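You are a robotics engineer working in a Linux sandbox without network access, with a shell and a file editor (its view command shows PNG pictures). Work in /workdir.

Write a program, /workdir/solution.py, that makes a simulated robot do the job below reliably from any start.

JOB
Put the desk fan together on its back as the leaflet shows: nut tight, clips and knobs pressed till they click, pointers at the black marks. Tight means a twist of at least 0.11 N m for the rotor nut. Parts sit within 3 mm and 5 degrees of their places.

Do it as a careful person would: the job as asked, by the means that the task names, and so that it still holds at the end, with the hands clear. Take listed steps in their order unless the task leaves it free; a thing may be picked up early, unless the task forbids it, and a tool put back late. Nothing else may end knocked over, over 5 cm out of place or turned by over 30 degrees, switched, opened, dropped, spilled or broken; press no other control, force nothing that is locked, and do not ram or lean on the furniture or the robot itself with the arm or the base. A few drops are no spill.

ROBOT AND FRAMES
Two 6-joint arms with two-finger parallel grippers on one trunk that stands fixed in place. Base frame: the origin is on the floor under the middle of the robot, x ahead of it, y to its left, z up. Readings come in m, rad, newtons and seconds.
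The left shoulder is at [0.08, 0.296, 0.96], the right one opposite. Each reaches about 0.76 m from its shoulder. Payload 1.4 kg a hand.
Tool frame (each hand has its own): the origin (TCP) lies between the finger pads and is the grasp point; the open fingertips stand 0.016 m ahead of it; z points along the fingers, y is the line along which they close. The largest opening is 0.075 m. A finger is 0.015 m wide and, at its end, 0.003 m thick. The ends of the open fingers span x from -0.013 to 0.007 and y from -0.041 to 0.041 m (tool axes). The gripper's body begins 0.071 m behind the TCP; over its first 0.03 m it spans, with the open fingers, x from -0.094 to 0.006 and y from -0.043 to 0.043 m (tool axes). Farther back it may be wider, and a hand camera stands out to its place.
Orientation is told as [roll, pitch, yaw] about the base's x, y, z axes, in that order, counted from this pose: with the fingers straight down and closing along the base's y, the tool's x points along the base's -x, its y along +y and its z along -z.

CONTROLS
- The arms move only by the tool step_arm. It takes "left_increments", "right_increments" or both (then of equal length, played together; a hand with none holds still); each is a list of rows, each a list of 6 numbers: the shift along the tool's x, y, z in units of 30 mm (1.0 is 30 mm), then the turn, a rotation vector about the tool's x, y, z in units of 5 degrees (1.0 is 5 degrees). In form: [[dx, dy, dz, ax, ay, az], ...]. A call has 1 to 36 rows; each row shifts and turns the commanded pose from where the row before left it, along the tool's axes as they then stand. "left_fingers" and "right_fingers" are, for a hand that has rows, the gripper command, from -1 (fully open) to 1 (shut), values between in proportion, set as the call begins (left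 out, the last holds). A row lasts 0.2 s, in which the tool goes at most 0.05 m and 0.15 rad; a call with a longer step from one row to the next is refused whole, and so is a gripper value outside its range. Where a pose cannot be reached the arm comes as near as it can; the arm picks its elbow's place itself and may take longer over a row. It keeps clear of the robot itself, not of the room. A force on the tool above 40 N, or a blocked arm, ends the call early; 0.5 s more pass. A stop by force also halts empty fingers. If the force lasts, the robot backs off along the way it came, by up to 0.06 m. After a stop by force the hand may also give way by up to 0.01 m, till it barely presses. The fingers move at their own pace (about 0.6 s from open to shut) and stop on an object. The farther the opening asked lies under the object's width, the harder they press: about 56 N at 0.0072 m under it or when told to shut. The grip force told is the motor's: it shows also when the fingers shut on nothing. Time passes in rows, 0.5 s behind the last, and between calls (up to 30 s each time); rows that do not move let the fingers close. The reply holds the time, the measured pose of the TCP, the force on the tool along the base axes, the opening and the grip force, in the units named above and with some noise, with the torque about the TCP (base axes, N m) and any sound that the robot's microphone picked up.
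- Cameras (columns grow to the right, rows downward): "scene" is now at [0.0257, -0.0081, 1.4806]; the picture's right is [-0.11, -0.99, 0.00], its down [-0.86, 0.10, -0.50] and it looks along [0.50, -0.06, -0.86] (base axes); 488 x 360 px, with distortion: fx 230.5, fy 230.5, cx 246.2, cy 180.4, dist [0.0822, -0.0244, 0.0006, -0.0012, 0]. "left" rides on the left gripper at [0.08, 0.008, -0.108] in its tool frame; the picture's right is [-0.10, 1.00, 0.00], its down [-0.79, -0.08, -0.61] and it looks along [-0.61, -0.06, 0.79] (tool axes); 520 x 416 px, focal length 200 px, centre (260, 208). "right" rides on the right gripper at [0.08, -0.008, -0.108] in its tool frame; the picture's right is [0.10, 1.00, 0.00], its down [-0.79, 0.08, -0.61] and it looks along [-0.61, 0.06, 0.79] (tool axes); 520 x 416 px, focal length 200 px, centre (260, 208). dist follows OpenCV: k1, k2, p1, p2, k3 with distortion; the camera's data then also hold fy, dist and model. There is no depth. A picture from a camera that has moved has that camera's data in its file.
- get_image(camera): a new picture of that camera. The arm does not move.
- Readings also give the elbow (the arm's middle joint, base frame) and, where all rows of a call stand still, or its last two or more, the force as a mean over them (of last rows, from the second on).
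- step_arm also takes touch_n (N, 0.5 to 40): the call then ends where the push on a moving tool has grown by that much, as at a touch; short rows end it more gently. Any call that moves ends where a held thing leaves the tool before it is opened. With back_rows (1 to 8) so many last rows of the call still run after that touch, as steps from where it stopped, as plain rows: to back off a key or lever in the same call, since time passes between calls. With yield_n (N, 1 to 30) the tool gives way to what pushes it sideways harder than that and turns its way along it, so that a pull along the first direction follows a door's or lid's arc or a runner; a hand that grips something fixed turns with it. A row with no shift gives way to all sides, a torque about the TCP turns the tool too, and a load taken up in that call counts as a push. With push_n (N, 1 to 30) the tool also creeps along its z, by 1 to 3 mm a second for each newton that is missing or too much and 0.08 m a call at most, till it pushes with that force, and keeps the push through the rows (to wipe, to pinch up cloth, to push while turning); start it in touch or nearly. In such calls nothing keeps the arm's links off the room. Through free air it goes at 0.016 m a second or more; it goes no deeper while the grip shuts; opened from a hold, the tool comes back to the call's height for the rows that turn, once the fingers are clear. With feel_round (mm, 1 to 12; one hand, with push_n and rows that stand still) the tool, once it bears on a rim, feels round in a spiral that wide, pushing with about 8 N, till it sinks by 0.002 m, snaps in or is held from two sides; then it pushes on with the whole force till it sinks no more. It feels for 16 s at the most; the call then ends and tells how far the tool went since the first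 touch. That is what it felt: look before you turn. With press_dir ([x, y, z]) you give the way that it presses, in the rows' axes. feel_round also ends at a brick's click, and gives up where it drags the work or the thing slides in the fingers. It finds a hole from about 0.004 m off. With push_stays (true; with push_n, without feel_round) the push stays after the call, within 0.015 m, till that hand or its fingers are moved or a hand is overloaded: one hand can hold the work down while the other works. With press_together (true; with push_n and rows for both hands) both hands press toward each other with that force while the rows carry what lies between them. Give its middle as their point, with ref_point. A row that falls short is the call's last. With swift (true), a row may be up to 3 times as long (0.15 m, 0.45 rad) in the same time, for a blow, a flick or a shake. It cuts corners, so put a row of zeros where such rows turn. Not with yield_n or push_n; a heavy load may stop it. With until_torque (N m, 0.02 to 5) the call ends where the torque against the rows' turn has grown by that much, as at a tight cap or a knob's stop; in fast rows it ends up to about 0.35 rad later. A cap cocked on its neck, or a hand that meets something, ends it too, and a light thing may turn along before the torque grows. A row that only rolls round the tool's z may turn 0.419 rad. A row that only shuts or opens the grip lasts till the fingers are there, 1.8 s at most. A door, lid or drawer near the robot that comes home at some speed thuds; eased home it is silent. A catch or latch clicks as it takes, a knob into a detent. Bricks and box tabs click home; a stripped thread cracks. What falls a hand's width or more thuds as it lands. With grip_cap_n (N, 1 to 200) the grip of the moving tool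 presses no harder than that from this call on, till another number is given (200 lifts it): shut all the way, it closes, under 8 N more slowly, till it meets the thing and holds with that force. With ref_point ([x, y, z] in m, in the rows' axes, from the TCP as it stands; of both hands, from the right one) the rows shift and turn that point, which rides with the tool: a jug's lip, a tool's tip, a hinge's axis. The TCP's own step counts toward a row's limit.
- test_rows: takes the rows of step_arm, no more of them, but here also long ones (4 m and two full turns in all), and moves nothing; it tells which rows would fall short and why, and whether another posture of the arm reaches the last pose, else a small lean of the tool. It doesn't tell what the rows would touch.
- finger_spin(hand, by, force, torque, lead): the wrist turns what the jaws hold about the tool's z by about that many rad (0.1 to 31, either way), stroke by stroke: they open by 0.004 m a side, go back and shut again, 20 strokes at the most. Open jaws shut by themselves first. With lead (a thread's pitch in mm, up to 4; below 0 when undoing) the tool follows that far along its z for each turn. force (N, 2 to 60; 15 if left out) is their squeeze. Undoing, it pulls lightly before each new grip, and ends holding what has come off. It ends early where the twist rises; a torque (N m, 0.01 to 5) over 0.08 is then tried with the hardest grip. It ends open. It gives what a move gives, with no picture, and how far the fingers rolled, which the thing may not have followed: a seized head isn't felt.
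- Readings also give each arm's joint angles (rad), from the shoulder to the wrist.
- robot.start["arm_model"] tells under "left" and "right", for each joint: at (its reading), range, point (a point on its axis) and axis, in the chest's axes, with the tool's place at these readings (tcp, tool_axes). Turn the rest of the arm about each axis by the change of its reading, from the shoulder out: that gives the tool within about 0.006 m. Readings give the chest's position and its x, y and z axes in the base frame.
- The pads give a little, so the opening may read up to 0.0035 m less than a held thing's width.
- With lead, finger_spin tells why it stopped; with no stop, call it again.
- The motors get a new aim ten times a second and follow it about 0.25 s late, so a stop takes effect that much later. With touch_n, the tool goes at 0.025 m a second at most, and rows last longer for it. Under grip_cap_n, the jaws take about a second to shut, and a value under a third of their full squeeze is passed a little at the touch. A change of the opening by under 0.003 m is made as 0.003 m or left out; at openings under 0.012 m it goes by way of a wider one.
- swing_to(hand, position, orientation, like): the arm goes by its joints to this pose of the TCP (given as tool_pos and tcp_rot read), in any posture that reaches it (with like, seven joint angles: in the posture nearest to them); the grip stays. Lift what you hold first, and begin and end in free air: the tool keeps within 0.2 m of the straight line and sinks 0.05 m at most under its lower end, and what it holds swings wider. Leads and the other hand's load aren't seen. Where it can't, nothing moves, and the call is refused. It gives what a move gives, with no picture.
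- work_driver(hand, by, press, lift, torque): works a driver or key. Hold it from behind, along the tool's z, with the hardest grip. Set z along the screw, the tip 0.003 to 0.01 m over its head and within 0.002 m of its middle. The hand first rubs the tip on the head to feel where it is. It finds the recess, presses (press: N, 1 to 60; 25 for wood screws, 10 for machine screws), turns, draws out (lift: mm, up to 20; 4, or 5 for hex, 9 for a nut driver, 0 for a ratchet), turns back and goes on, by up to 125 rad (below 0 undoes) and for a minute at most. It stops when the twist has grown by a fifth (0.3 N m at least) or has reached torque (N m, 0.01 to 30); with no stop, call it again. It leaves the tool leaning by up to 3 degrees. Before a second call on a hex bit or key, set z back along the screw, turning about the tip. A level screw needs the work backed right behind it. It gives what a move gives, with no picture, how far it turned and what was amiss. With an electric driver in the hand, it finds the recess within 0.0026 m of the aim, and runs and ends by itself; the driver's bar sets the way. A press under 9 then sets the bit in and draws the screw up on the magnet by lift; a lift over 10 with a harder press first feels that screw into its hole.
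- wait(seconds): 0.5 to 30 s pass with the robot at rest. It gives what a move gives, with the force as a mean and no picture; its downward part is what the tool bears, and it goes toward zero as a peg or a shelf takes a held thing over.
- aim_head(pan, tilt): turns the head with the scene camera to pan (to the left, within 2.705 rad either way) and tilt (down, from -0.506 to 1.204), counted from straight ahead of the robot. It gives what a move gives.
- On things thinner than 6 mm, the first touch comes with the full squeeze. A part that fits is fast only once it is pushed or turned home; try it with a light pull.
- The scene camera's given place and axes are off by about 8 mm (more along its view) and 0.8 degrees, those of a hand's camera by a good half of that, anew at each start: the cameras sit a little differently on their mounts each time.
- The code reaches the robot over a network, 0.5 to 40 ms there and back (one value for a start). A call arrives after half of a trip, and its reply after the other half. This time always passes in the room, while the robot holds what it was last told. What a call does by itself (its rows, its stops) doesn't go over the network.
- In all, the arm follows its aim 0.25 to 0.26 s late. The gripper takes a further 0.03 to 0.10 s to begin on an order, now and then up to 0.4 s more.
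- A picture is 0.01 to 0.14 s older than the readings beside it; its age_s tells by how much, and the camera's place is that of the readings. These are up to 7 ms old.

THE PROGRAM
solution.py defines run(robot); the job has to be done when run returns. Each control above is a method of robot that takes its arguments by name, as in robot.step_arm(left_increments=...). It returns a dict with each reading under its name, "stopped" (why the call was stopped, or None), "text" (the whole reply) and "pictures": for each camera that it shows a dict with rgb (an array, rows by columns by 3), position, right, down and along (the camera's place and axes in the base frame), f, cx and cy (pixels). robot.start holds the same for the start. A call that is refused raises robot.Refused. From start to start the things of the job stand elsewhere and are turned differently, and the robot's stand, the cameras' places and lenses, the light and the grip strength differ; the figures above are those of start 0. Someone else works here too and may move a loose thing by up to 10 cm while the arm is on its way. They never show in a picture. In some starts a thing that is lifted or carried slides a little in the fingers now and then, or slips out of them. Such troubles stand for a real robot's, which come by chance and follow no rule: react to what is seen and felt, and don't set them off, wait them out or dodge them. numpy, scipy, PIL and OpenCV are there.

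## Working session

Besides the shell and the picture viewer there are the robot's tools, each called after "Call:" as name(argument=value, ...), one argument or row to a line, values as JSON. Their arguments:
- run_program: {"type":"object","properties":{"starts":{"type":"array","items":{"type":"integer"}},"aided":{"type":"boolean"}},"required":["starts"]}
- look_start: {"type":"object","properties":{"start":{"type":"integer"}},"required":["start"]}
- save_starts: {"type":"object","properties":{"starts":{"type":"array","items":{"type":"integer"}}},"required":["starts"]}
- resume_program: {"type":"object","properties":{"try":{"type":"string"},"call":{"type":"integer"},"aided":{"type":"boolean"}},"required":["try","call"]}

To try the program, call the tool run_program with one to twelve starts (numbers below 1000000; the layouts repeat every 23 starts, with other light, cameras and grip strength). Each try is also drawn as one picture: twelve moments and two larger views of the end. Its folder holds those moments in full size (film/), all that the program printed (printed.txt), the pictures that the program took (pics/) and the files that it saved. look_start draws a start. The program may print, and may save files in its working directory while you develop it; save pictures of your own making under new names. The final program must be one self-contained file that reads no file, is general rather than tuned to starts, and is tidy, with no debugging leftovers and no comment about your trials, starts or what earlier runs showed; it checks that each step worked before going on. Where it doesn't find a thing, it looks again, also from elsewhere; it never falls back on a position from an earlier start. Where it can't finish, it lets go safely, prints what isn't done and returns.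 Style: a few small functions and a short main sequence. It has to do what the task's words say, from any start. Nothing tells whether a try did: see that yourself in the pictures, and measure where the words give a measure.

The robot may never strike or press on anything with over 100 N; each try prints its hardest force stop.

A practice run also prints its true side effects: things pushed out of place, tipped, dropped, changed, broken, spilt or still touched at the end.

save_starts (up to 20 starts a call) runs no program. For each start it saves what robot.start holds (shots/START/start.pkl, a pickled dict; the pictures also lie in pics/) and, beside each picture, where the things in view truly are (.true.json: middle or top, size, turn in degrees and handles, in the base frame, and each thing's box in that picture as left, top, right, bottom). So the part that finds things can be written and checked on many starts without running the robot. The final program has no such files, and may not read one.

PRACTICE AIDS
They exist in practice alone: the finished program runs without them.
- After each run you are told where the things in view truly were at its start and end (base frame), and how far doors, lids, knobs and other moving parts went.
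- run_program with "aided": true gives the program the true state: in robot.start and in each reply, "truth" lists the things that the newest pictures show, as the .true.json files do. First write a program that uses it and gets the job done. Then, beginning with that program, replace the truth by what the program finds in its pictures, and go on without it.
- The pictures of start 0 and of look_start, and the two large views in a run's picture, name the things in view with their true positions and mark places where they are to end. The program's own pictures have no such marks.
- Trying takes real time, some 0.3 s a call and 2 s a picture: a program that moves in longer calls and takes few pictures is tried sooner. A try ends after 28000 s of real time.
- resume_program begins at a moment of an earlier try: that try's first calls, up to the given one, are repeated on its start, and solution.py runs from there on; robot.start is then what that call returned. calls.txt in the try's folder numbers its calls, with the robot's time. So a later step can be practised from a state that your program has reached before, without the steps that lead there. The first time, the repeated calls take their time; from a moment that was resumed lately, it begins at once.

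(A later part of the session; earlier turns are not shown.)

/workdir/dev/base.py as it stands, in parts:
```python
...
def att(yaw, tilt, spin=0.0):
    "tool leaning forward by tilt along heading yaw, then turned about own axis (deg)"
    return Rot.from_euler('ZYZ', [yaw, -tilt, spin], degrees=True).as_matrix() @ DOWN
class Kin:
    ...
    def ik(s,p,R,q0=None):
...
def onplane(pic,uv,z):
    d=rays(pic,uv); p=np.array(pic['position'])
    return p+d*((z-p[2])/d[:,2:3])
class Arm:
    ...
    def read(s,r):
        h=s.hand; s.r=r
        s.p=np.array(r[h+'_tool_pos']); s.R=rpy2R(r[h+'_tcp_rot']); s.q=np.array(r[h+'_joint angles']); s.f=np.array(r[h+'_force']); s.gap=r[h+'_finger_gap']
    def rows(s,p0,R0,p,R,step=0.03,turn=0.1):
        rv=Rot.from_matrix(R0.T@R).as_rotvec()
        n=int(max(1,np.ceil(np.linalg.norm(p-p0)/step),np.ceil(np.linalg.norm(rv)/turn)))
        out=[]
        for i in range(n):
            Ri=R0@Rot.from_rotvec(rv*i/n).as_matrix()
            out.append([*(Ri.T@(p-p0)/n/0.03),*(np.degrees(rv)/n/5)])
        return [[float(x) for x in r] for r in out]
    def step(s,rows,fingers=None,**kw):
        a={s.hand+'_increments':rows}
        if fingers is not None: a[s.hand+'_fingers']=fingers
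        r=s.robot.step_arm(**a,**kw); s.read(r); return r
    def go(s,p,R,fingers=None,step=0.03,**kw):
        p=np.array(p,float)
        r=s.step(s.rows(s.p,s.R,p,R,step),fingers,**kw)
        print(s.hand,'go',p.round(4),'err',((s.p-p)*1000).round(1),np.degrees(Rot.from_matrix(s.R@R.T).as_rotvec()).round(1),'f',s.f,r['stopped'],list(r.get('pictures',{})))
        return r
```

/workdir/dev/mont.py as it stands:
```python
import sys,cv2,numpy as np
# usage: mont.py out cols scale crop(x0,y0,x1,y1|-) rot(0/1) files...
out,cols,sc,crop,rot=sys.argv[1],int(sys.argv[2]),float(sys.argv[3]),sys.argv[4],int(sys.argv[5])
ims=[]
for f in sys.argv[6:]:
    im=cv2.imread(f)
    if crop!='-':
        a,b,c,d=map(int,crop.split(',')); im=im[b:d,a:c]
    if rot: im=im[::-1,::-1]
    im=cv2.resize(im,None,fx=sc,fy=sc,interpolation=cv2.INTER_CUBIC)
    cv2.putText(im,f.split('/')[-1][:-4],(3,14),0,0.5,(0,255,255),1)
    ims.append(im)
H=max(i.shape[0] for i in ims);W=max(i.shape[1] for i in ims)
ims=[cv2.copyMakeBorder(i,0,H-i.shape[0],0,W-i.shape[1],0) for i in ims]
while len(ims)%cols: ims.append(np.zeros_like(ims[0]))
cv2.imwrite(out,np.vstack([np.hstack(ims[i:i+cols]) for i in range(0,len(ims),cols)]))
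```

View /workdir/v/a.png

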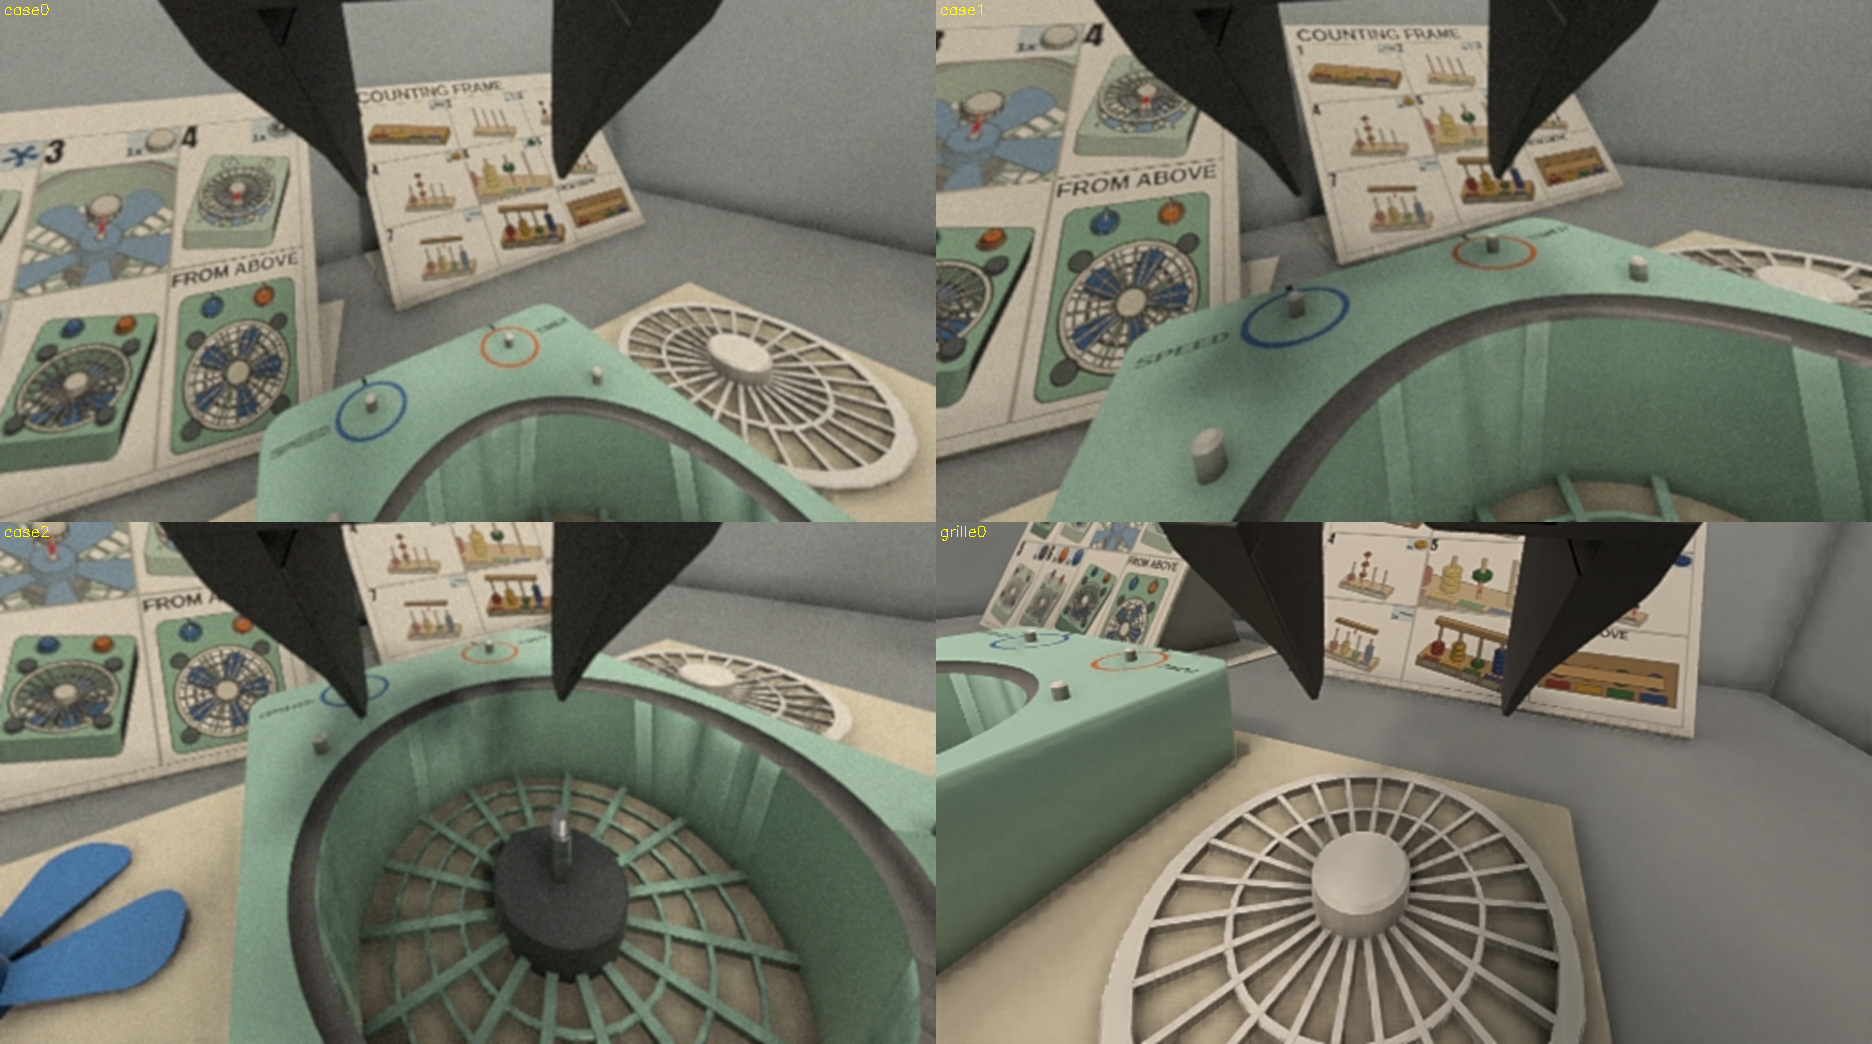

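View /workdir/v/b.png

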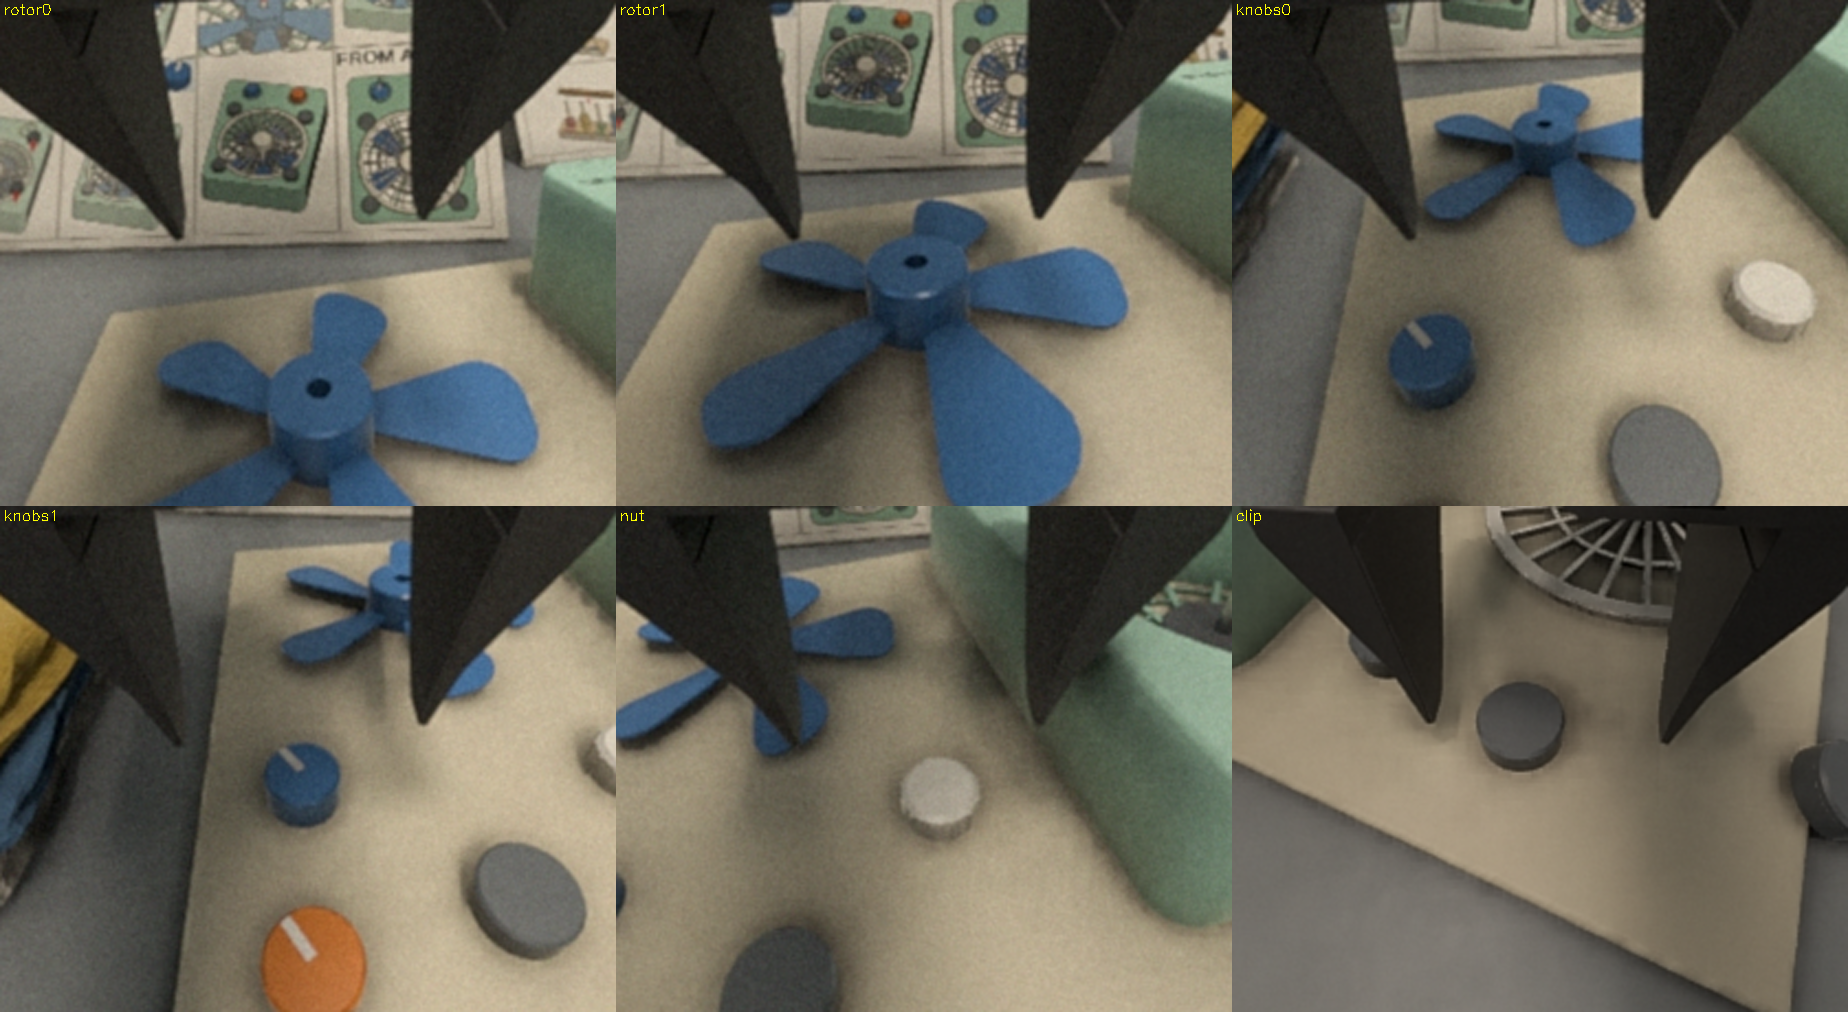

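```bash
cd /workdir; python3 - <<'E'
s=open('dev/base.py').read()
i=s.index("    def go(s")
s=s[:i]+'''    def err(s,p,R): return ((s.p-p)*1000).round(1),np.degrees(Rot.from_matrix(s.R@R.T).as_rotvec()).round(1)
    def go(s,p,R,fingers=None,step=0.03,hold=0,**kw):
        p=np.array(p,float)
        r=s.step(s.rows(s.cp,s.cR,p,R,step)+[[0]*6]*hold,fingers,**kw); s.cp,s.cR=p,R
        print(s.hand,'go',p.round(4),'err',*s.err(p,R),'f',s.f,r['stopped'])
        return r
def shot(robot,cam,name):
    r=robot.get_image(camera=cam); pic=r['pictures'][cam]
    pickle.dump(r,open(name+'.pkl','wb'))
    cv2.imwrite(name+'.png',pic['rgb'][:,:,::-1]); return pic
'''
open('dev/base.py','w').write(s)
E
cat > dev/e2.py <<'E'
def head(h,p): return np.degrees(np.arctan2(p[1]-(0.3 if h=='left' else -0.3),p[0]-0.06))
def run(robot):
    print(robot.start.get('truth'))
    for h,sg in (('left',1),('right',-1)):
        A=Arm(robot,h); yc=0.0
        A.go([0.45,sg*0.25,1.0],att(0,10))
        k=0
        for p,t,dy in [([0.56,0.05,0.98],30,0),([0.62,0.04,0.97],38,0),([0.66,0.05,0.93],44,0),([0.60,0.0,0.92],35,10),([0.55,0.0,0.90],25,0),([0.57,0.0,0.87],28,-15),([0.50,0.05,0.93],12,0),([0.47,0.07,0.87],0,-30),([0.49,0.1,0.87],0,-60),([0.56,0.13,0.87],15,-60),([0.63,0.10,0.87],38,-30),([0.64,0.10,0.90],30,0),([0.5,0.2,0.95],10,0)]:
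            p=np.array(p); p[1]*=sg
            R=att(head(h,p)+sg*dy,t)
            print('ik',A.kin.ik(p,R,A.q)[1].round(4),end=' ')
            A.go(p,R); A.step([[0]*6]); print('    after',*A.err(p,R)); shot(robot,h,f'{h}{k:02d}'); k+=1
        p=np.array([0.52,sg*0.2,0.9]);R=att(-sg*12,15)
        A.go(p,R)
        for i in range(6):
            e=p-A.p; A.go(A.cp+e,R@A.R.T@A.cR); print('  corr',*A.err(p,R))
        A.go([0.35,sg*0.3,1.0],att(0,0))
    L=Arm(robot,'left'); L.read(A.r); L.cp=np.array([0.35,0.3,1.0]);L.cR=att(0,0)
    shot(robot,'scene','scene0')
    R=att(-50,15)
    L.go([0.54,0.0,0.92],R,fingers=1); L.go([0.54,0.0,0.81],R,step=0.015); shot(robot,'scene','scene1')
    for i in range(10):
        L.go(L.cp+[-0.012,0,0],R,step=0.006)
    shot(robot,'scene','scene2')
    L.go(L.cp+[0.02,0,0],R)
    L.go(L.cp+[0,0,0.12],R); L.go([0.35,0.3,1.0],att(0,0)); shot(robot,'scene','scene3')
E
cat dev/base.py dev/e2.py > solution.py
```

```text
(no output)
```

Call:
run_program(
  starts=[2],
  aided=true,
)

```text
start 2: the program ran to its end; ended at 98 s after 115 calls; force stops 0; side effects: none; picture: runs/004_start2/film.png
truly, at the start (base frame, m): fan rotor middle [0.649, 0.211, 0.76], turned -90.0 degrees; front grille middle [0.645, -0.22, 0.758], turned -90.0 degrees; rotor nut middle [0.535, 0.15, 0.755], turned 180.0 degrees; grille clip middle [0.51, -0.15, 0.754], turned 180.0 degrees; grille clip middle [0.495, -0.215, 0.754], turned 180.0 degrees; grille clip middle [0.604, -0.409, 0.746], turned -69.0 degrees; grille clip middle [0.49, 0.21, 0.754], turned 180.0 degrees; speed knob middle [0.535, 0.275, 0.756], turned -55.0 degrees; timer knob middle [0.475, 0.275, 0.756], turned -55.0 degrees; room door lever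 middle [0.338, -0.684, 1.021], turned to -0.0 degrees (shut 0.0, open 40.0); yellow t-shirt middle [0.593, 0.46, 0.792], its own corners (two of the hem, then the upper outer ends) [[0.704, 0.485, 0.795], [0.701, 0.41, 0.789], [0.621, 0.393, 0.791], [0.624, 0.523, 0.792]], the middle of its top edge [0.705, 0.462, 0.791], 27% lying open; folded t-shirt middle [0.613, 0.452, 0.771], turned -89.0 degrees; folded t-shirt middle [0.611, 0.455, 0.75], turned -91.0 degrees
truly, at the end (base frame, m): fan rotor middle [0.649, 0.211, 0.76], turned -90.0 degrees; front grille middle [0.645, -0.22, 0.758], turned -90.0 degrees; rotor nut middle [0.535, 0.15, 0.755], turned 180.0 degrees; grille clip middle [0.51, -0.15, 0.754], turned 180.0 degrees; grille clip middle [0.495, -0.215, 0.754], turned 180.0 degrees; grille clip middle [0.604, -0.409, 0.746], turned -69.0 degrees; grille clip middle [0.49, 0.21, 0.754], turned 180.0 degrees; speed knob middle [0.535, 0.275, 0.756], turned -55.0 degrees; timer knob middle [0.475, 0.275, 0.756], turned -55.0 degrees
truly, parts that move: room door lever turns from 0 (shut) to 40 (open) degrees: -0 at the start, -0 to -0 on the way, -0 at the end
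95] err [-58.3 -19.4  27.9] [-2.8  7.3 -0.2] f [7.3 1.5 2.1] None
    after [-58.5 -19.5  27.8] [-2.8  7.4 -0.2]
right go [ 0.52 -0.2   0.9 ] err [-67.4 -23.4  26.5] [-3.   8.1 -0.4] f [7.7 1.9 1.4] None
right go [ 0.5874 -0.1766  0.8735] err [-74.7 -31.1  22.9] [-3.7  7.6 -0.7] f [-7.5 -2.8 -1.9] None
  corr [-7.3 -7.7 -3.6] [-0.7 -0.6 -0.2]
right go [ 0.5947 -0.1689  0.8771] err [-69.9 -31.4  22.7] [-3.2  6.5 -0.3] f [-5.1 -1.7 -1.7] None
  corr [ 4.8 -0.3 -0.2] [ 0.5 -1.   0.3]
right go [ 0.5899 -0.1686  0.8773] err [-69.8 -29.1  23.8] [-2.8  6.5 -0.2] f [1.6 0.1 1. ] None
  corr [0.1 2.3 1.1] [ 0.4 -0.1  0. ]
right go [ 0.5898 -0.1709  0.8762] err [-70.7 -27.9  24. ] [-2.8  6.8 -0.3] f [-0.2  0.   0.8] None
  corr [-0.9  1.2  0.2] [0.  0.3 0. ]
right go [ 0.5907 -0.1721  0.876 ] err [-70.7 -26.6  23.7] [-2.8  7.  -0.2] f [3.9 0.7 1.3] None
  corr [ 0.   1.3 -0.3] [-0.   0.2  0. ]
right go [ 0.5907 -0.1734  0.8763] err [-70.5 -25.9  22.8] [-2.8  7.1 -0.3] f [0.6 0.4 0.9] None
  corr [ 0.2  0.7 -0.9] [-0.   0.2 -0.1]
right go [ 0.35 -0.3   1.  ] err [ 0.3 11.1 14.5] [-1.8  1.9  2.4] f [3.7 0.3 1.2] None
left go [0.54 0.   0.92] err [-64.8  72.1  32.6] [ 2.7  3.2 12.1] f [-10.1   5.7  -4.9] None
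left go [0.54 0.   0.81] err [-82.4  81.8  24.4] [ 4.6  5.9 11.9] f [ 4.4 -1.8  0. ] None
left go [0.528 0.    0.81 ] err [-81.7  81.3  24.1] [ 4.8  6.  11.3] f [ 5.1 -2.5 -0.7] None
left go [0.516 0.    0.81 ] err [-81.6  78.7  25.3] [ 4.6  6.  11.2] f [ 4.6 -2.8 -0.3] None
left go [0.504 0.    0.81 ] err [-81.7  75.5  26.1] [ 4.6  6.2 11.2] f [ 4.1 -2.8  0.5] None
left go [0.492 0.    0.81 ] err [-81.9  72.6  28. ] [ 4.4  6.2 11.2] f [ 5.6 -1.9  0.7] None
left go [0.48 0.   0.81] err [-81.8  69.8  28.9] [ 4.3  6.3 11.1] f [ 4.  -1.8 -0.2] None
left go [0.468 0.    0.81 ] err [-80.9  66.8  30.4] [ 4.2  6.4 11.1] f [ 4.2 -2.6  0.4] None
left go [0.456 0.    0.81 ] err [-82.   64.2  31.9] [ 4.1  6.5 11.1] f [ 3.4 -2.2  0.2] None
left go [0.444 0.    0.81 ] err [-81.7  61.5  33.2] [ 4.   6.4 11.1] f [ 4.1 -3.4  0. ] None
left go [0.432 0.    0.81 ] err [-81.3  58.8  35. ] [ 4.   6.4 11.1] f [ 3.1 -1.1 -0.4] None
left go [0.42 0.   0.81] err [-81.   56.1  36.2] [ 4.1  6.5 11.1] f [ 3.1 -1.7 -1.1] None
left go [0.44 0.   0.81] err [-82.8  57.2  42.3] [ 3.1  5.2 11.3] f [-4.1  3.1 -0.3] None
left go [0.44 0.   0.93] err [-70.3  51.3  37.9] [ 3.4  5.4 11.4] f [-4.9  3.9 -3.3] None
left go [0.35 0.3  1.  ] err [-64.  -77.4  29.5] [ 0.6  0.5 -7.3] f [ 3.  -1.1  1.6] None
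```

```bash
cd /workdir; sed -n '2,52p' runs/004_start2/printed.txt | cut -c1-170
```

```text
left go [0.45 0.25 1.  ] err [-1.2 -0.8  2. ] [-0.4 -0.2  0.3] f [-7.7  0.1 -3.9] None
ik 0.0031 left go [0.56 0.05 0.98] err [-4.5 11.7  0.9] [-0.   0.6  1.8] f [-4.4  2.1 -0.4] None
    after [-4.6 11.7  1.3] [-0.   0.6  1.8]
ik 0.0116 left go [0.62 0.04 0.97] err [-62.1  21.1   1.6] [3.8 8.5 0.1] f [-0.8  0.5  0.9] None
    after [-59.2  20.1   2.9] [3.5 7.7 0.1]
ik 0.0053 left go [0.66 0.05 0.93] err [-60.3  19.2   3.2] [ 2.8  6.8 -0.1] f [ 3.8 -1.9  1.3] None
    after [-62.4  20.   -0.8] [ 3.   7.3 -0.1]
ik 0.0087 left go [0.6  0.   0.92] err [-61.4  20.7  16.1] [ 2.1  5.9 -0.9] f [-6.5  4.4 -2.7] None
    after [-61.7  20.2  16.1] [ 2.1  5.9 -1.1]
ik 0.0046 left go [0.55 0.   0.9 ] err [-61.8  24.4   6.4] [3.3 7.  0.5] f [-2.1  0.8 -0.2] None
    after [-62.6  24.5   6.4] [3.4 7.1 0.4]
ik 0.0027 left go [0.57 0.   0.87] err [-69.1  24.6   9.8] [3.4 7.  0.5] f [ 5.2 -4.   1.5] None
    after [-69.1  24.7   9.7] [3.4 7.  0.5]
ik 0.0057 left go [0.5  0.05 0.93] err [-57.4  18.1  22.7] [ 1.9  6.  -0.9] f [ 3.9 -1.5  1. ] None
    after [-57.5  17.9  22.6] [ 1.9  6.  -0.9]
ik 0.0 left go [0.47 0.07 0.87] err [-66.6  25.7  23.7] [3.4 7.7 0.4] f [ 7.3 -3.8  1.4] None
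    after [-66.9  25.6  23.5] [3.4 7.7 0.4]
ik 0.0 left go [0.49 0.1  0.87] err [-69.4  21.6  21.3] [ 3.2  7.6 -0.2] f [ 6.2 -3.5  1.1] None
    after [-69.5  21.7  21.2] [ 3.3  7.6 -0.1]
ik 0.0036 left go [0.56 0.13 0.87] err [-69.8  24.1  22.9] [ 3.3  6.5 -0. ] f [ 0.5  0.4 -0.1] None
    after [-69.5  24.9  22.9] [3.3 6.5 0.1]
ik 0.0 left go [0.63 0.1  0.87] err [-69.5  23.9   1.2] [ 3.7  7.6 -0.9] f [ 8.7 -2.6  0.1] None
    after [-69.5  24.2   0.8] [ 3.7  7.6 -0.9]
ik 0.0145 left go [0.64 0.1  0.9 ] err [-64.3  23.9  11.9] [ 2.4  5.9 -0.6] f [-3.1  2.9 -1.7] None
    after [-64.4  23.9  11.7] [ 2.4  5.9 -0.6]
ik 0.0 left go [0.5  0.2  0.95] err [-55.5  16.3  24.4] [ 2.6  7.2 -0.5] f [-2.7  0.6 -1.2] None
    after [-55.6  16.6  24.6] [ 2.6  7.2 -0.4]
left go [0.52 0.2  0.9 ] err [-63.9  19.6  23.2] [ 2.7  7.9 -0.4] f [ 5.2 -2.6  1.3] None
left go [0.5839 0.1804 0.8768] err [-69.5  24.1  22.1] [ 3.3  6.8 -0.6] f [-7.5  1.4 -0.5] None
  corr [-5.6  4.5 -1.1] [ 0.6 -1.1 -0.3]
left go [0.5895 0.1759 0.8779] err [-64.6  24.7  23.1] [ 3.3  5.8 -0.6] f [-0.5  0.4 -0.4] None
  corr [4.9 0.6 1. ] [ 0.1 -1.   0.2]
left go [0.5846 0.1753 0.8769] err [-63.6  24.6  23.4] [ 3.3  5.6 -0.4] f [-3.   0.6 -1.6] None
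  corr [ 1.  -0.1  0.3] [-0.  -0.1  0.2]
left go [0.5836 0.1754 0.8766] err [-62.6  24.3  23.9] [ 3.3  5.5 -0.2] f [ 0.9 -0.1  1.3] None
  corr [ 1.  -0.3  0.5] [-0.  -0.1  0.2]
left go [0.5826 0.1757 0.8761] err [-64.8  25.   20.8] [ 3.4  6.2 -0. ] f [3.1 0.2 0.7] None
  corr [-2.2  0.7 -3.1] [0.1 0.7 0.2]
left go [0.5848 0.175  0.8792] err [-67.3  25.5  18.2] [3.6 6.8 0. ] f [-3.8  0.3 -1.1] None
  corr [-2.5  0.5 -2.6] [0.1 0.7 0.1]
left go [0.35 0.3  1.  ] err [  1.1 -11.8  15.1] [ 1.4  1.6 -2.7] f [ 5.8 -1.3  2.7] None
right go [ 0.45 -0.25  1.  ] err [ 0.2 -1.9  2.1] [ 0.3 -0.4  0.2] f [-6.  -1.1 -3.3] None
ik 0.0031 right go [ 0.56 -0.05  0.98] err [ -4.2 -13.5  10. ] [ 0.5 -0.3 -2.2] f [-5.6 -3.8 -2.1] None
    after [ -5.6 -13.8  10.9] [ 0.4 -0.1 -2.2]
ik 0.0117 right go [ 0.62 -0.04  0.97] err [-60.7 -23.2  14.3] [-2.9  6.9 -0.6] f [-2.2 -0.5 -0.6] None
    after [-60.6 -23.4  14.5] [-2.9  6.9 -0.6]
ik 0.0053 right go [ 0.66 -0.05  0.93] err [-66.7 -22.8  -7.6] [-3.5  8.7 -0.4] f [12.1  4.8  1.6] None
    after [-65.6 -23.2  -3.9] [-3.3  8.2 -0.4]
ik 0.0088 right go [ 0.6  -0.    0.92] err [-64.8 -24.6  13.1] [-2.4  6.8  0.3] f [-10.8  -6.4  -3.6] None
    after [-65.2 -25.1  13.1] [-2.6  6.9  0.1]
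ik 0.0048 right go [ 0.55 -0.    0.9 ] err [-64.  -27.    6.9] [-3.4  7.5 -1. ] f [ 1.1  0.4 -0.8] None
```

```bash
cd /workdir; R=runs/004_start2; python3 dev/mont.py v/a.png 4 0.92 0,0,520,300 1 $R/left0[0-9].png $R/left10.png $R/left11.png $R/right0[0-3].png $R/right06.png $R/right09.png $R/right10.png $R/right11.png; cat > /tmp/k.py <<'E'
import sys; sys.path.insert(0,'/workdir/dev')
from base import *
st=pickle.load(open('/workdir/shots/0/start.pkl','rb'))
pic=st['pictures']['scene']
P=np.array([(766,666),(955,652),(766,820),(971,804),(797,611),(916,604),(742,745),(987,728),(862,644),(872,834),(727,592),(985,575),(725,862),(1014,835)],float)
P=(P+0.5)/5-0.5+[40,0]
print(onplane(pic,P,0.82).round(3))
E
python3 /tmp/k.py
```

```text
[[ 0.633  0.124  0.82 ]
 [ 0.632 -0.017  0.82 ]
 [ 0.494  0.124  0.82 ]
 [ 0.492 -0.017  0.82 ]
 [ 0.686  0.1    0.82 ]
 [ 0.684  0.009  0.82 ]
 [ 0.561  0.141  0.82 ]
 [ 0.557 -0.034  0.82 ]
 [ 0.648  0.052  0.82 ]
 [ 0.474  0.052  0.82 ]
 [ 0.712  0.153  0.82 ]
 [ 0.709 -0.047  0.82 ]
 [ 0.463  0.151  0.82 ]
 [ 0.463 -0.044  0.82 ]]
```

View /workdir/v/a.png

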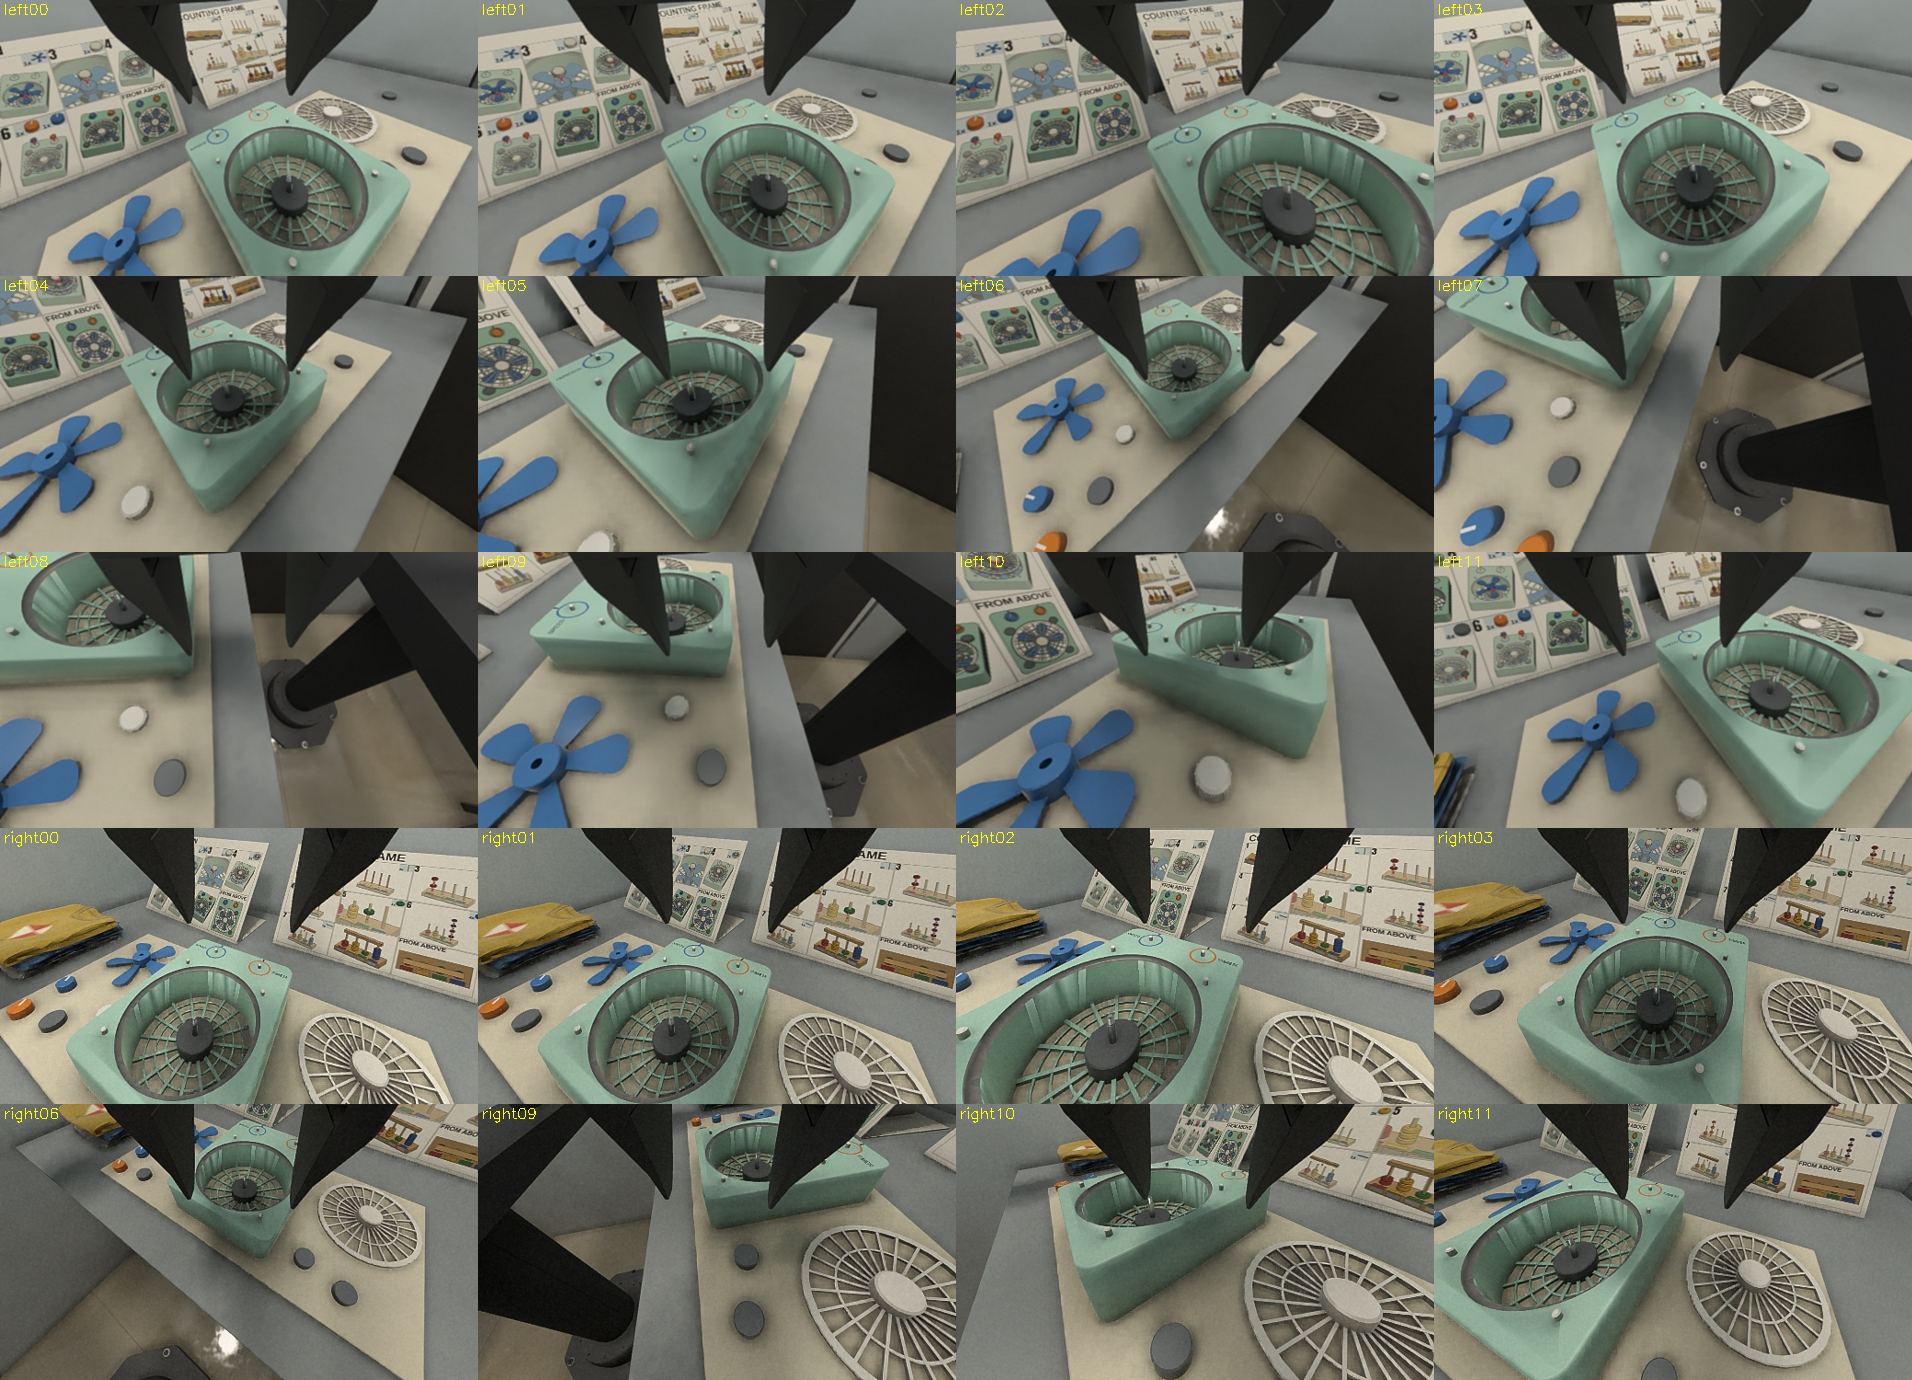

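```bash
cd /workdir; cat > dev/e3.py <<'E'
def head(h,p): return np.degrees(np.arctan2(p[1]-(0.3 if h=='left' else -0.3),p[0]-0.06))
def run(robot):
    A=Arm(robot,'left')
    for tilt,yaw,z in [(0,0,0.9),(20,0,0.9),(35,0,0.9),(0,-90,0.9),(0,-110,0.9),(0,90,0.9)]:
        p=np.array([0.42,0.3,z]);R=att(yaw,tilt)
        A.go(p,R)
        rows=[[*(R.T@[0.008,0,0]/0.03),0,0,0]]*36
        t=robot.test_rows(left_increments=[[float(x) for x in r] for r in rows])['text']; print(tilt,yaw,t[:400])
        q=A.q
        for i in range(36):
            q2,e=A.kin.ik(p+[0.008*(i+1),0,0],R,q)
            if e>1e-4: break
            q=q2
        print('  my ik fails at row',i+1,q.round(2))
    A.go([0.45,0.25,0.92],att(-10,15))
    R=att(-35,25)
    A.go([0.53,0.0,0.9],R,fingers=1); A.go([0.53,0.0,0.82],R,step=0.015); shot(robot,'scene','scene1')
    for i in range(8):
        A.go(A.cp+[-0.012,0,0],R,step=0.006,hold=2)
    shot(robot,'scene','scene2')
    A.go(A.cp+[0.02,0,0],R)
    A.go(A.cp+[0,0,0.08],R); A.go([0.4,0.3,0.95],att(0,10)); shot(robot,'scene','scene3')
    r=A.go([0.7,0.3,0.95],att(0,10)); print(r['text'][:300], [k for k in r if 'left' in k])
E
cat dev/base.py dev/e3.py > solution.py
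```

```text
(no output)
```

Call:
run_program(
  starts=[2],
)

```text
start 2: the program ran to its end; ended at 28 s after 30 calls; force stops 0; side effects: none; picture: runs/005_start2/film.png
truly, at the start (base frame, m): fan rotor middle [0.649, 0.211, 0.76], turned -90.0 degrees; front grille middle [0.645, -0.22, 0.758], turned -90.0 degrees; rotor nut middle [0.535, 0.15, 0.755], turned 180.0 degrees; grille clip middle [0.51, -0.15, 0.754], turned 180.0 degrees; grille clip middle [0.495, -0.215, 0.754], turned 180.0 degrees; grille clip middle [0.604, -0.409, 0.746], turned -69.0 degrees; grille clip middle [0.49, 0.21, 0.754], turned 180.0 degrees; speed knob middle [0.535, 0.275, 0.756], turned -55.0 degrees; timer knob middle [0.475, 0.275, 0.756], turned -55.0 degrees; room door lever middle [0.338, -0.684, 1.021], turned to -0.0 degrees (shut 0.0, open 40.0); yellow t-shirt middle [0.593, 0.46, 0.792], its own corners (two of the hem, then the upper outer ends) [[0.704, 0.485, 0.795], [0.701, 0.41, 0.789], [0.621, 0.393, 0.791], [0.624, 0.523, 0.792]], the middle of its top edge [0.705, 0.462, 0.791], 27% lying open; folded t-shirt middle [0.613, 0.452, 0.771], turned -89.0 degrees; folded t-shirt middle [0.611, 0.455, 0.75], turned -91.0 degrees
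truly, at the end (base frame, m): fan rotor middle [0.649, 0.211, 0.76], turned -90.0 degrees; front grille middle [0.645, -0.22, 0.758], turned -90.0 degrees; rotor nut middle [0.535, 0.15, 0.755], turned 180.0 degrees; grille clip middle [0.51, -0.15, 0.754], turned 180.0 degrees; grille clip middle [0.495, -0.215, 0.754], turned 180.0 degrees; grille clip middle [0.604, -0.409, 0.746], turned -69.0 degrees; grille clip middle [0.49, 0.21, 0.754], turned 180.0 degrees; speed knob middle [0.535, 0.275, 0.756], turned -55.0 degrees; timer knob middle [0.475, 0.275, 0.756], turned -55.0 degrees; desk fan case middle [0.595, 0.0, 0.786], turned -90.0 degrees; drying board middle [0.595, 0.0, 0.744], turned -90.0 degrees; room door lever middle [0.338, -0.684, 1.021], turned to -0.0 degrees (shut 0.0, open 40.0)
truly, parts that move: room door lever turns from 0 (shut) to 40 (open) degrees: -0 at the start, -0 to -0 on the way, -0 at the end
 end (1 is at the shoulder); short by 0.008 m and 0.0 rad; no clear posture reaches the last pose from here)
  my ik fails at row 19 [ 0.08  0.99  0.    0.67  1.47  1.57 -1.84]
left go [0.42 0.3  0.9 ] err [-1.7 -1.6 -2.8] [  1.    0.6 147.4] f [ 3.4 -1.   0.4] None
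0 90 left hand would fall short: row 2, 4, 6, 8, 10, 12, 14, 16, 18, 20, 22, 24, 26, 28, 30, 32, 34, 36 (row 2: joint 6 at its end (1 is at the shoulder); short by 0.009 m and 0.0 rad; no clear posture reaches the last pose from here)
  my ik fails at row 1 [ 0.11  0.3   0.    1.8   1.05  1.57 -2.03]
left go [0.45 0.25 0.92] err [-31.7  48.4 -22.8] [  15.3    7.4 -112. ] f [ 2.6 -1.   0.1] None
left go [0.53 0.   0.9 ] err [-121.6  298.8   -5.2] [ 26.2   6.2 -86.6] f [ 2.4 -0.6  0.6] None
left go [0.53 0.   0.82] err [-117.5  299.9   70.9] [ 27.2   5.4 -86.1] f [ 0.3 -0.6  2.1] None
left go [0.518 0.    0.82 ] err [-105.5  302.    70.9] [ 27.    5.4 -85.8] f [-1.8 -1.7  1.2] None
left go [0.506 0.    0.82 ] err [-93.6 303.8  71.1] [ 27.    5.6 -85.5] f [ 0.1 -0.7 -0.3] None
left go [0.494 0.    0.82 ] err [-82.2 305.4  71. ] [ 27.3   6.  -85.5] f [-1.9 -0.9  0.5] None
left go [0.482 0.    0.82 ] err [-70.4 308.   71.2] [ 27.3   6.1 -85.1] f [ 0.5 -0.4  0.4] None
left go [0.47 0.   0.82] err [-58.4 310.   71.3] [ 27.4   6.2 -84.8] f [ 1.6 -0.8 -0.1] None
left go [0.458 0.    0.82 ] err [-47.8 313.   71.6] [ 27.4   6.8 -84.7] f [ 1.1 -0.6 -0.6] None
left go [0.446 0.    0.82 ] err [-37.5 315.1  71.6] [ 27.1   7.2 -84.5] f [ 0.  -0.4 -1.1] None
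left go [0.434 0.    0.82 ] err [-26.4 316.8  71.8] [ 27.2   7.6 -84.3] f [ 0.4 -1.2 -1.5] None
left go [0.454 0.    0.82 ] err [-44.8 301.8  71.4] [ 27.6   6.8 -85.3] f [-0.8  0.8  0.3] None
left go [0.454 0.    0.9  ] err [-61.  270.3  55. ] [ 27.    7.7 -85.8] f [-1.2  0.8 -2.6] None
left go [0.4  0.3  0.95] err [104.7 -19.8  68.1] [  19.     6.7 -107.5] f [-5.5  0.5 -3.1] None
left go [0.7  0.3  0.95] err [-280.6 -291.   -19.2] [  18.1    6.8 -107.2] f [-6.7  8.2 -3. ] None
t: 27.8
left_tool_pos: [0.4194, 0.009, 0.9308]
left_tcp_rot: [0.077, 0.105, -1.889]
left_force: [-6.7, 8.2, -3.0]
left_moment: [-0.07, 0.02, -0.04]
left_finger_gap: 0.0
left_grasp_force: 36.0
left_joint angles: [0.81, 0.894, 0.0, 0.759, 1.47, 1.698, -1.084]
left_elbow: [0.2161, 0.1368, 1.125]
right_ ['left_tool_pos', 'left_tcp_rot', 'left_force', 'left_moment', 'left_finger_gap', 'left_grasp_force', 'left_joint angles', 'left_elbow', "left joints allow a turn about the tool's z of"]
```

```bash
cd /workdir; head -16 runs/005_start2/printed.txt | sed -E 's/row [0-9]+(, [0-9]+)+ /rows.. /' | cut -c1-230; python3 - <<'E'
s=open('/workdir/dev/e3.py').read()
a=s.index("    for tilt,yaw");b=s.index("    A.go([0.45,0.25,0.92]")
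s=s[:a]+s[b:s.index("    r=A.go([0.7")]
open('/workdir/dev/e3.py','w').write(s)
E
cat dev/base.py dev/e3.py > solution.py
```

```text
left go [0.42 0.3  0.9 ] err [-3.5 -0.3  2.3] [0.7 0.1 0.3] f [-5.5 -1.  -1. ] None
0 0 left hand would fall short: rows.. (row 13: joint 4 at its end (1 is at the shoulder); short by 0.009 m and 0.0 rad; no clear posture reaches the last pose from here)
  my ik fails at row 12 [-0.    1.01  0.    0.65  1.49  1.57 -0.  ]
left go [0.42 0.3  0.9 ] err [-0.3  0.3 -2.5] [0.2 0.9 0.2] f [ 5.2 -0.9  1.6] None
20 0 left hand would fall short: rows.. (row 24: the arm can't take that pose from this posture; short by 0.007 m and 0.0 rad; no clear posture reaches the last pose from here)
  my ik fails at row 24 [-0.    1.19  0.    0.29  1.32  1.57 -0.  ]
left go [0.42 0.3  0.9 ] err [ 0.  -0.2 -2.3] [-0.   1.   0.2] f [ 3.9  0.2 -0.1] None
35 0 left hand would fall short: rows.. (row 32: the arm is stretched; short by 0.006 m and 0.0 rad; no clear posture reaches the last pose from here; it does with the tool turned by [0.297, -0.367, 0.209] rad about the base axes)
  my ik fails at row 32 [-0.    1.14  0.    0.47  0.92  1.57 -0.  ]
left go [0.42 0.3  0.9 ] err [-0.9  0.7  0.8] [-0.4 -0.2  0.7] f [-6.1  0.9 -1. ] None
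0 -90 left hand would fall short: rows.. (row 18: joint 4 at its end (1 is at the shoulder); short by 0.007 m and 0.0 rad; no clear posture reaches the last pose from here)
  my ik fails at row 17 [ 0.09  0.99  0.    0.69  1.47  1.57 -1.48]
left go [0.42 0.3  0.9 ] err [-0.7  0.8 -2.9] [-0.3  0.7  0.7] f [-1.   0.9 -1.2] None
0 -110 left hand would fall short: rows.. (row 20: joint 4 at its end (1 is at the shoulder); short by 0.008 m and 0.0 rad; no clear posture reaches the last pose from here)
  my ik fails at row 19 [ 0.08  0.99  0.    0.67  1.47  1.57 -1.84]
left go [0.42 0.3  0.9 ] err [-1.7 -1.6 -2.8] [  1.    0.6 147.4] f [ 3.4 -1.   0.4] None
```

Call:
run_program(
  starts=[2],
)

```text
start 2: the program ran to its end; ended at 23 s after 17 calls; force stops 0; side effects: none; picture: runs/006_start2/film.png
truly, at the start (base frame, m): fan rotor middle [0.649, 0.211, 0.76], turned -90.0 degrees; front grille middle [0.645, -0.22, 0.758], turned -90.0 degrees; rotor nut middle [0.535, 0.15, 0.755], turned 180.0 degrees; grille clip middle [0.51, -0.15, 0.754], turned 180.0 degrees; grille clip middle [0.495, -0.215, 0.754], turned 180.0 degrees; grille clip middle [0.604, -0.409, 0.746], turned -69.0 degrees; grille clip middle [0.49, 0.21, 0.754], turned 180.0 degrees; speed knob middle [0.535, 0.275, 0.756], turned -55.0 degrees; timer knob middle [0.475, 0.275, 0.756], turned -55.0 degrees; room door lever middle [0.338, -0.684, 1.021], turned to -0.0 degrees (shut 0.0, open 40.0); yellow t-shirt middle [0.593, 0.46, 0.792], its own corners (two of the hem, then the upper outer ends) [[0.704, 0.485, 0.795], [0.701, 0.41, 0.789], [0.621, 0.393, 0.791], [0.624, 0.523, 0.792]], the middle of its top edge [0.705, 0.462, 0.791], 27% lying open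; folded t-shirt middle [0.613, 0.452, 0.771], turned -89.0 degrees; folded t-shirt middle [0.611, 0.455, 0.75], turned -91.0 degrees
truly, at the end (base frame, m): fan rotor middle [0.649, 0.211, 0.76], turned -90.0 degrees; front grille middle [0.645, -0.22, 0.758], turned -90.0 degrees; rotor nut middle [0.535, 0.15, 0.755], turned 180.0 degrees; grille clip middle [0.51, -0.15, 0.754], turned 180.0 degrees; grille clip middle [0.495, -0.215, 0.754], turned 180.0 degrees; grille clip middle [0.604, -0.409, 0.746], turned -69.0 degrees; grille clip middle [0.49, 0.21, 0.754], turned 180.0 degrees; speed knob middle [0.535, 0.275, 0.756], turned -55.0 degrees; timer knob middle [0.475, 0.275, 0.756], turned -55.0 degrees; room door lever middle [0.338, -0.684, 1.021], turned to -0.0 degrees (shut 0.0, open 40.0); yellow t-shirt middle [0.593, 0.46, 0.792], its own corners (two of the hem, then the upper outer ends) [[0.704, 0.485, 0.795], [0.701, 0.41, 0.789], [0.621, 0.393, 0.791], [0.624, 0.523, 0.792]], the middle of its top edge [0.705, 0.462, 0.791], 27% lying open; folded t-shirt middle [0.613, 0.452, 0.771], turned -89.0 degrees; folded t-shirt middle [0.611, 0.455, 0.75], turned -91.0 degrees; desk fan case middle [0.557, 0.001, 0.786], turned -89.0 degrees; drying board middle [0.595, 0.0, 0.744], turned -90.0 degrees
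truly, parts that move: room door lever turns from 0 (shut) to 40 (open) degrees: -0 at the start, -0 to -0 on the way, -0 at the end
left go [0.45 0.25 0.92] err [-4.   0.3  2.1] [0.3 0.2 0.3] f [-6.7 -0.6 -1.5] None
left go [0.53 0.   0.9 ] err [ 0.3  3.5 -0.5] [0.3 0.2 0.7] f [ 6.9 -4.2  2.2] None
left go [0.53 0.   0.82] err [ 0.5  2.  -3. ] [0.4 0.2 0.8] f [ 1.2  0.6 -0.1] None
left go [0.518 0.    0.82 ] err [ 0.   4.2 -8.6] [0.7 0.8 0.3] f [ 3.9 -2.5 -0.2] None
left go [0.506 0.    0.82 ] err [-0.5  3.8 -8.8] [ 0.7  1.  -0.1] f [ 4.7 -3.2 -0.6] None
left go [0.494 0.    0.82 ] err [ 0.6  2.4 -7.7] [ 0.4  0.6 -0.2] f [ 4.1 -2.2 -0.3] None
left go [0.482 0.    0.82 ] err [ 6.4  2.  -5. ] [ 0.1 -0.5  0.2] f [ 5.1 -2.2 -2.1] None
left go [0.47 0.   0.82] err [ 9.1  0.8 -2.6] [-0.2 -1.1  0.1] f [ 5.4 -2.4 -0.2] None
left go [0.458 0.    0.82 ] err [10.7  0.9 -0.1] [-0.4 -1.7  0.2] f [ 6.1 -1.7  0.3] None
left go [0.446 0.    0.82 ] err [13.3 -0.2  1.9] [-0.5 -2.   0.3] f [ 5.6 -2.5  0.2] None
left go [0.434 0.    0.82 ] err [14.2 -1.3  4.2] [-0.7 -2.6  0.4] f [ 4.4 -1.3  1.1] None
left go [0.454 0.    0.82 ] err [-2.  -1.5  3.7] [-0.2 -0.9  0.2] f [-5.4  2.8  0.8] None
left go [0.454 0.    0.9  ] err [-1.5  1.3 -9.4] [0.8 0.4 0.3] f [ 3.1 -1.9 -1.2] None
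left go [0.4  0.3  0.95] err [-1.2  0.1 -5.9] [0.2 0.7 0.2] f [-2.  -1.1 -2.5] None
```

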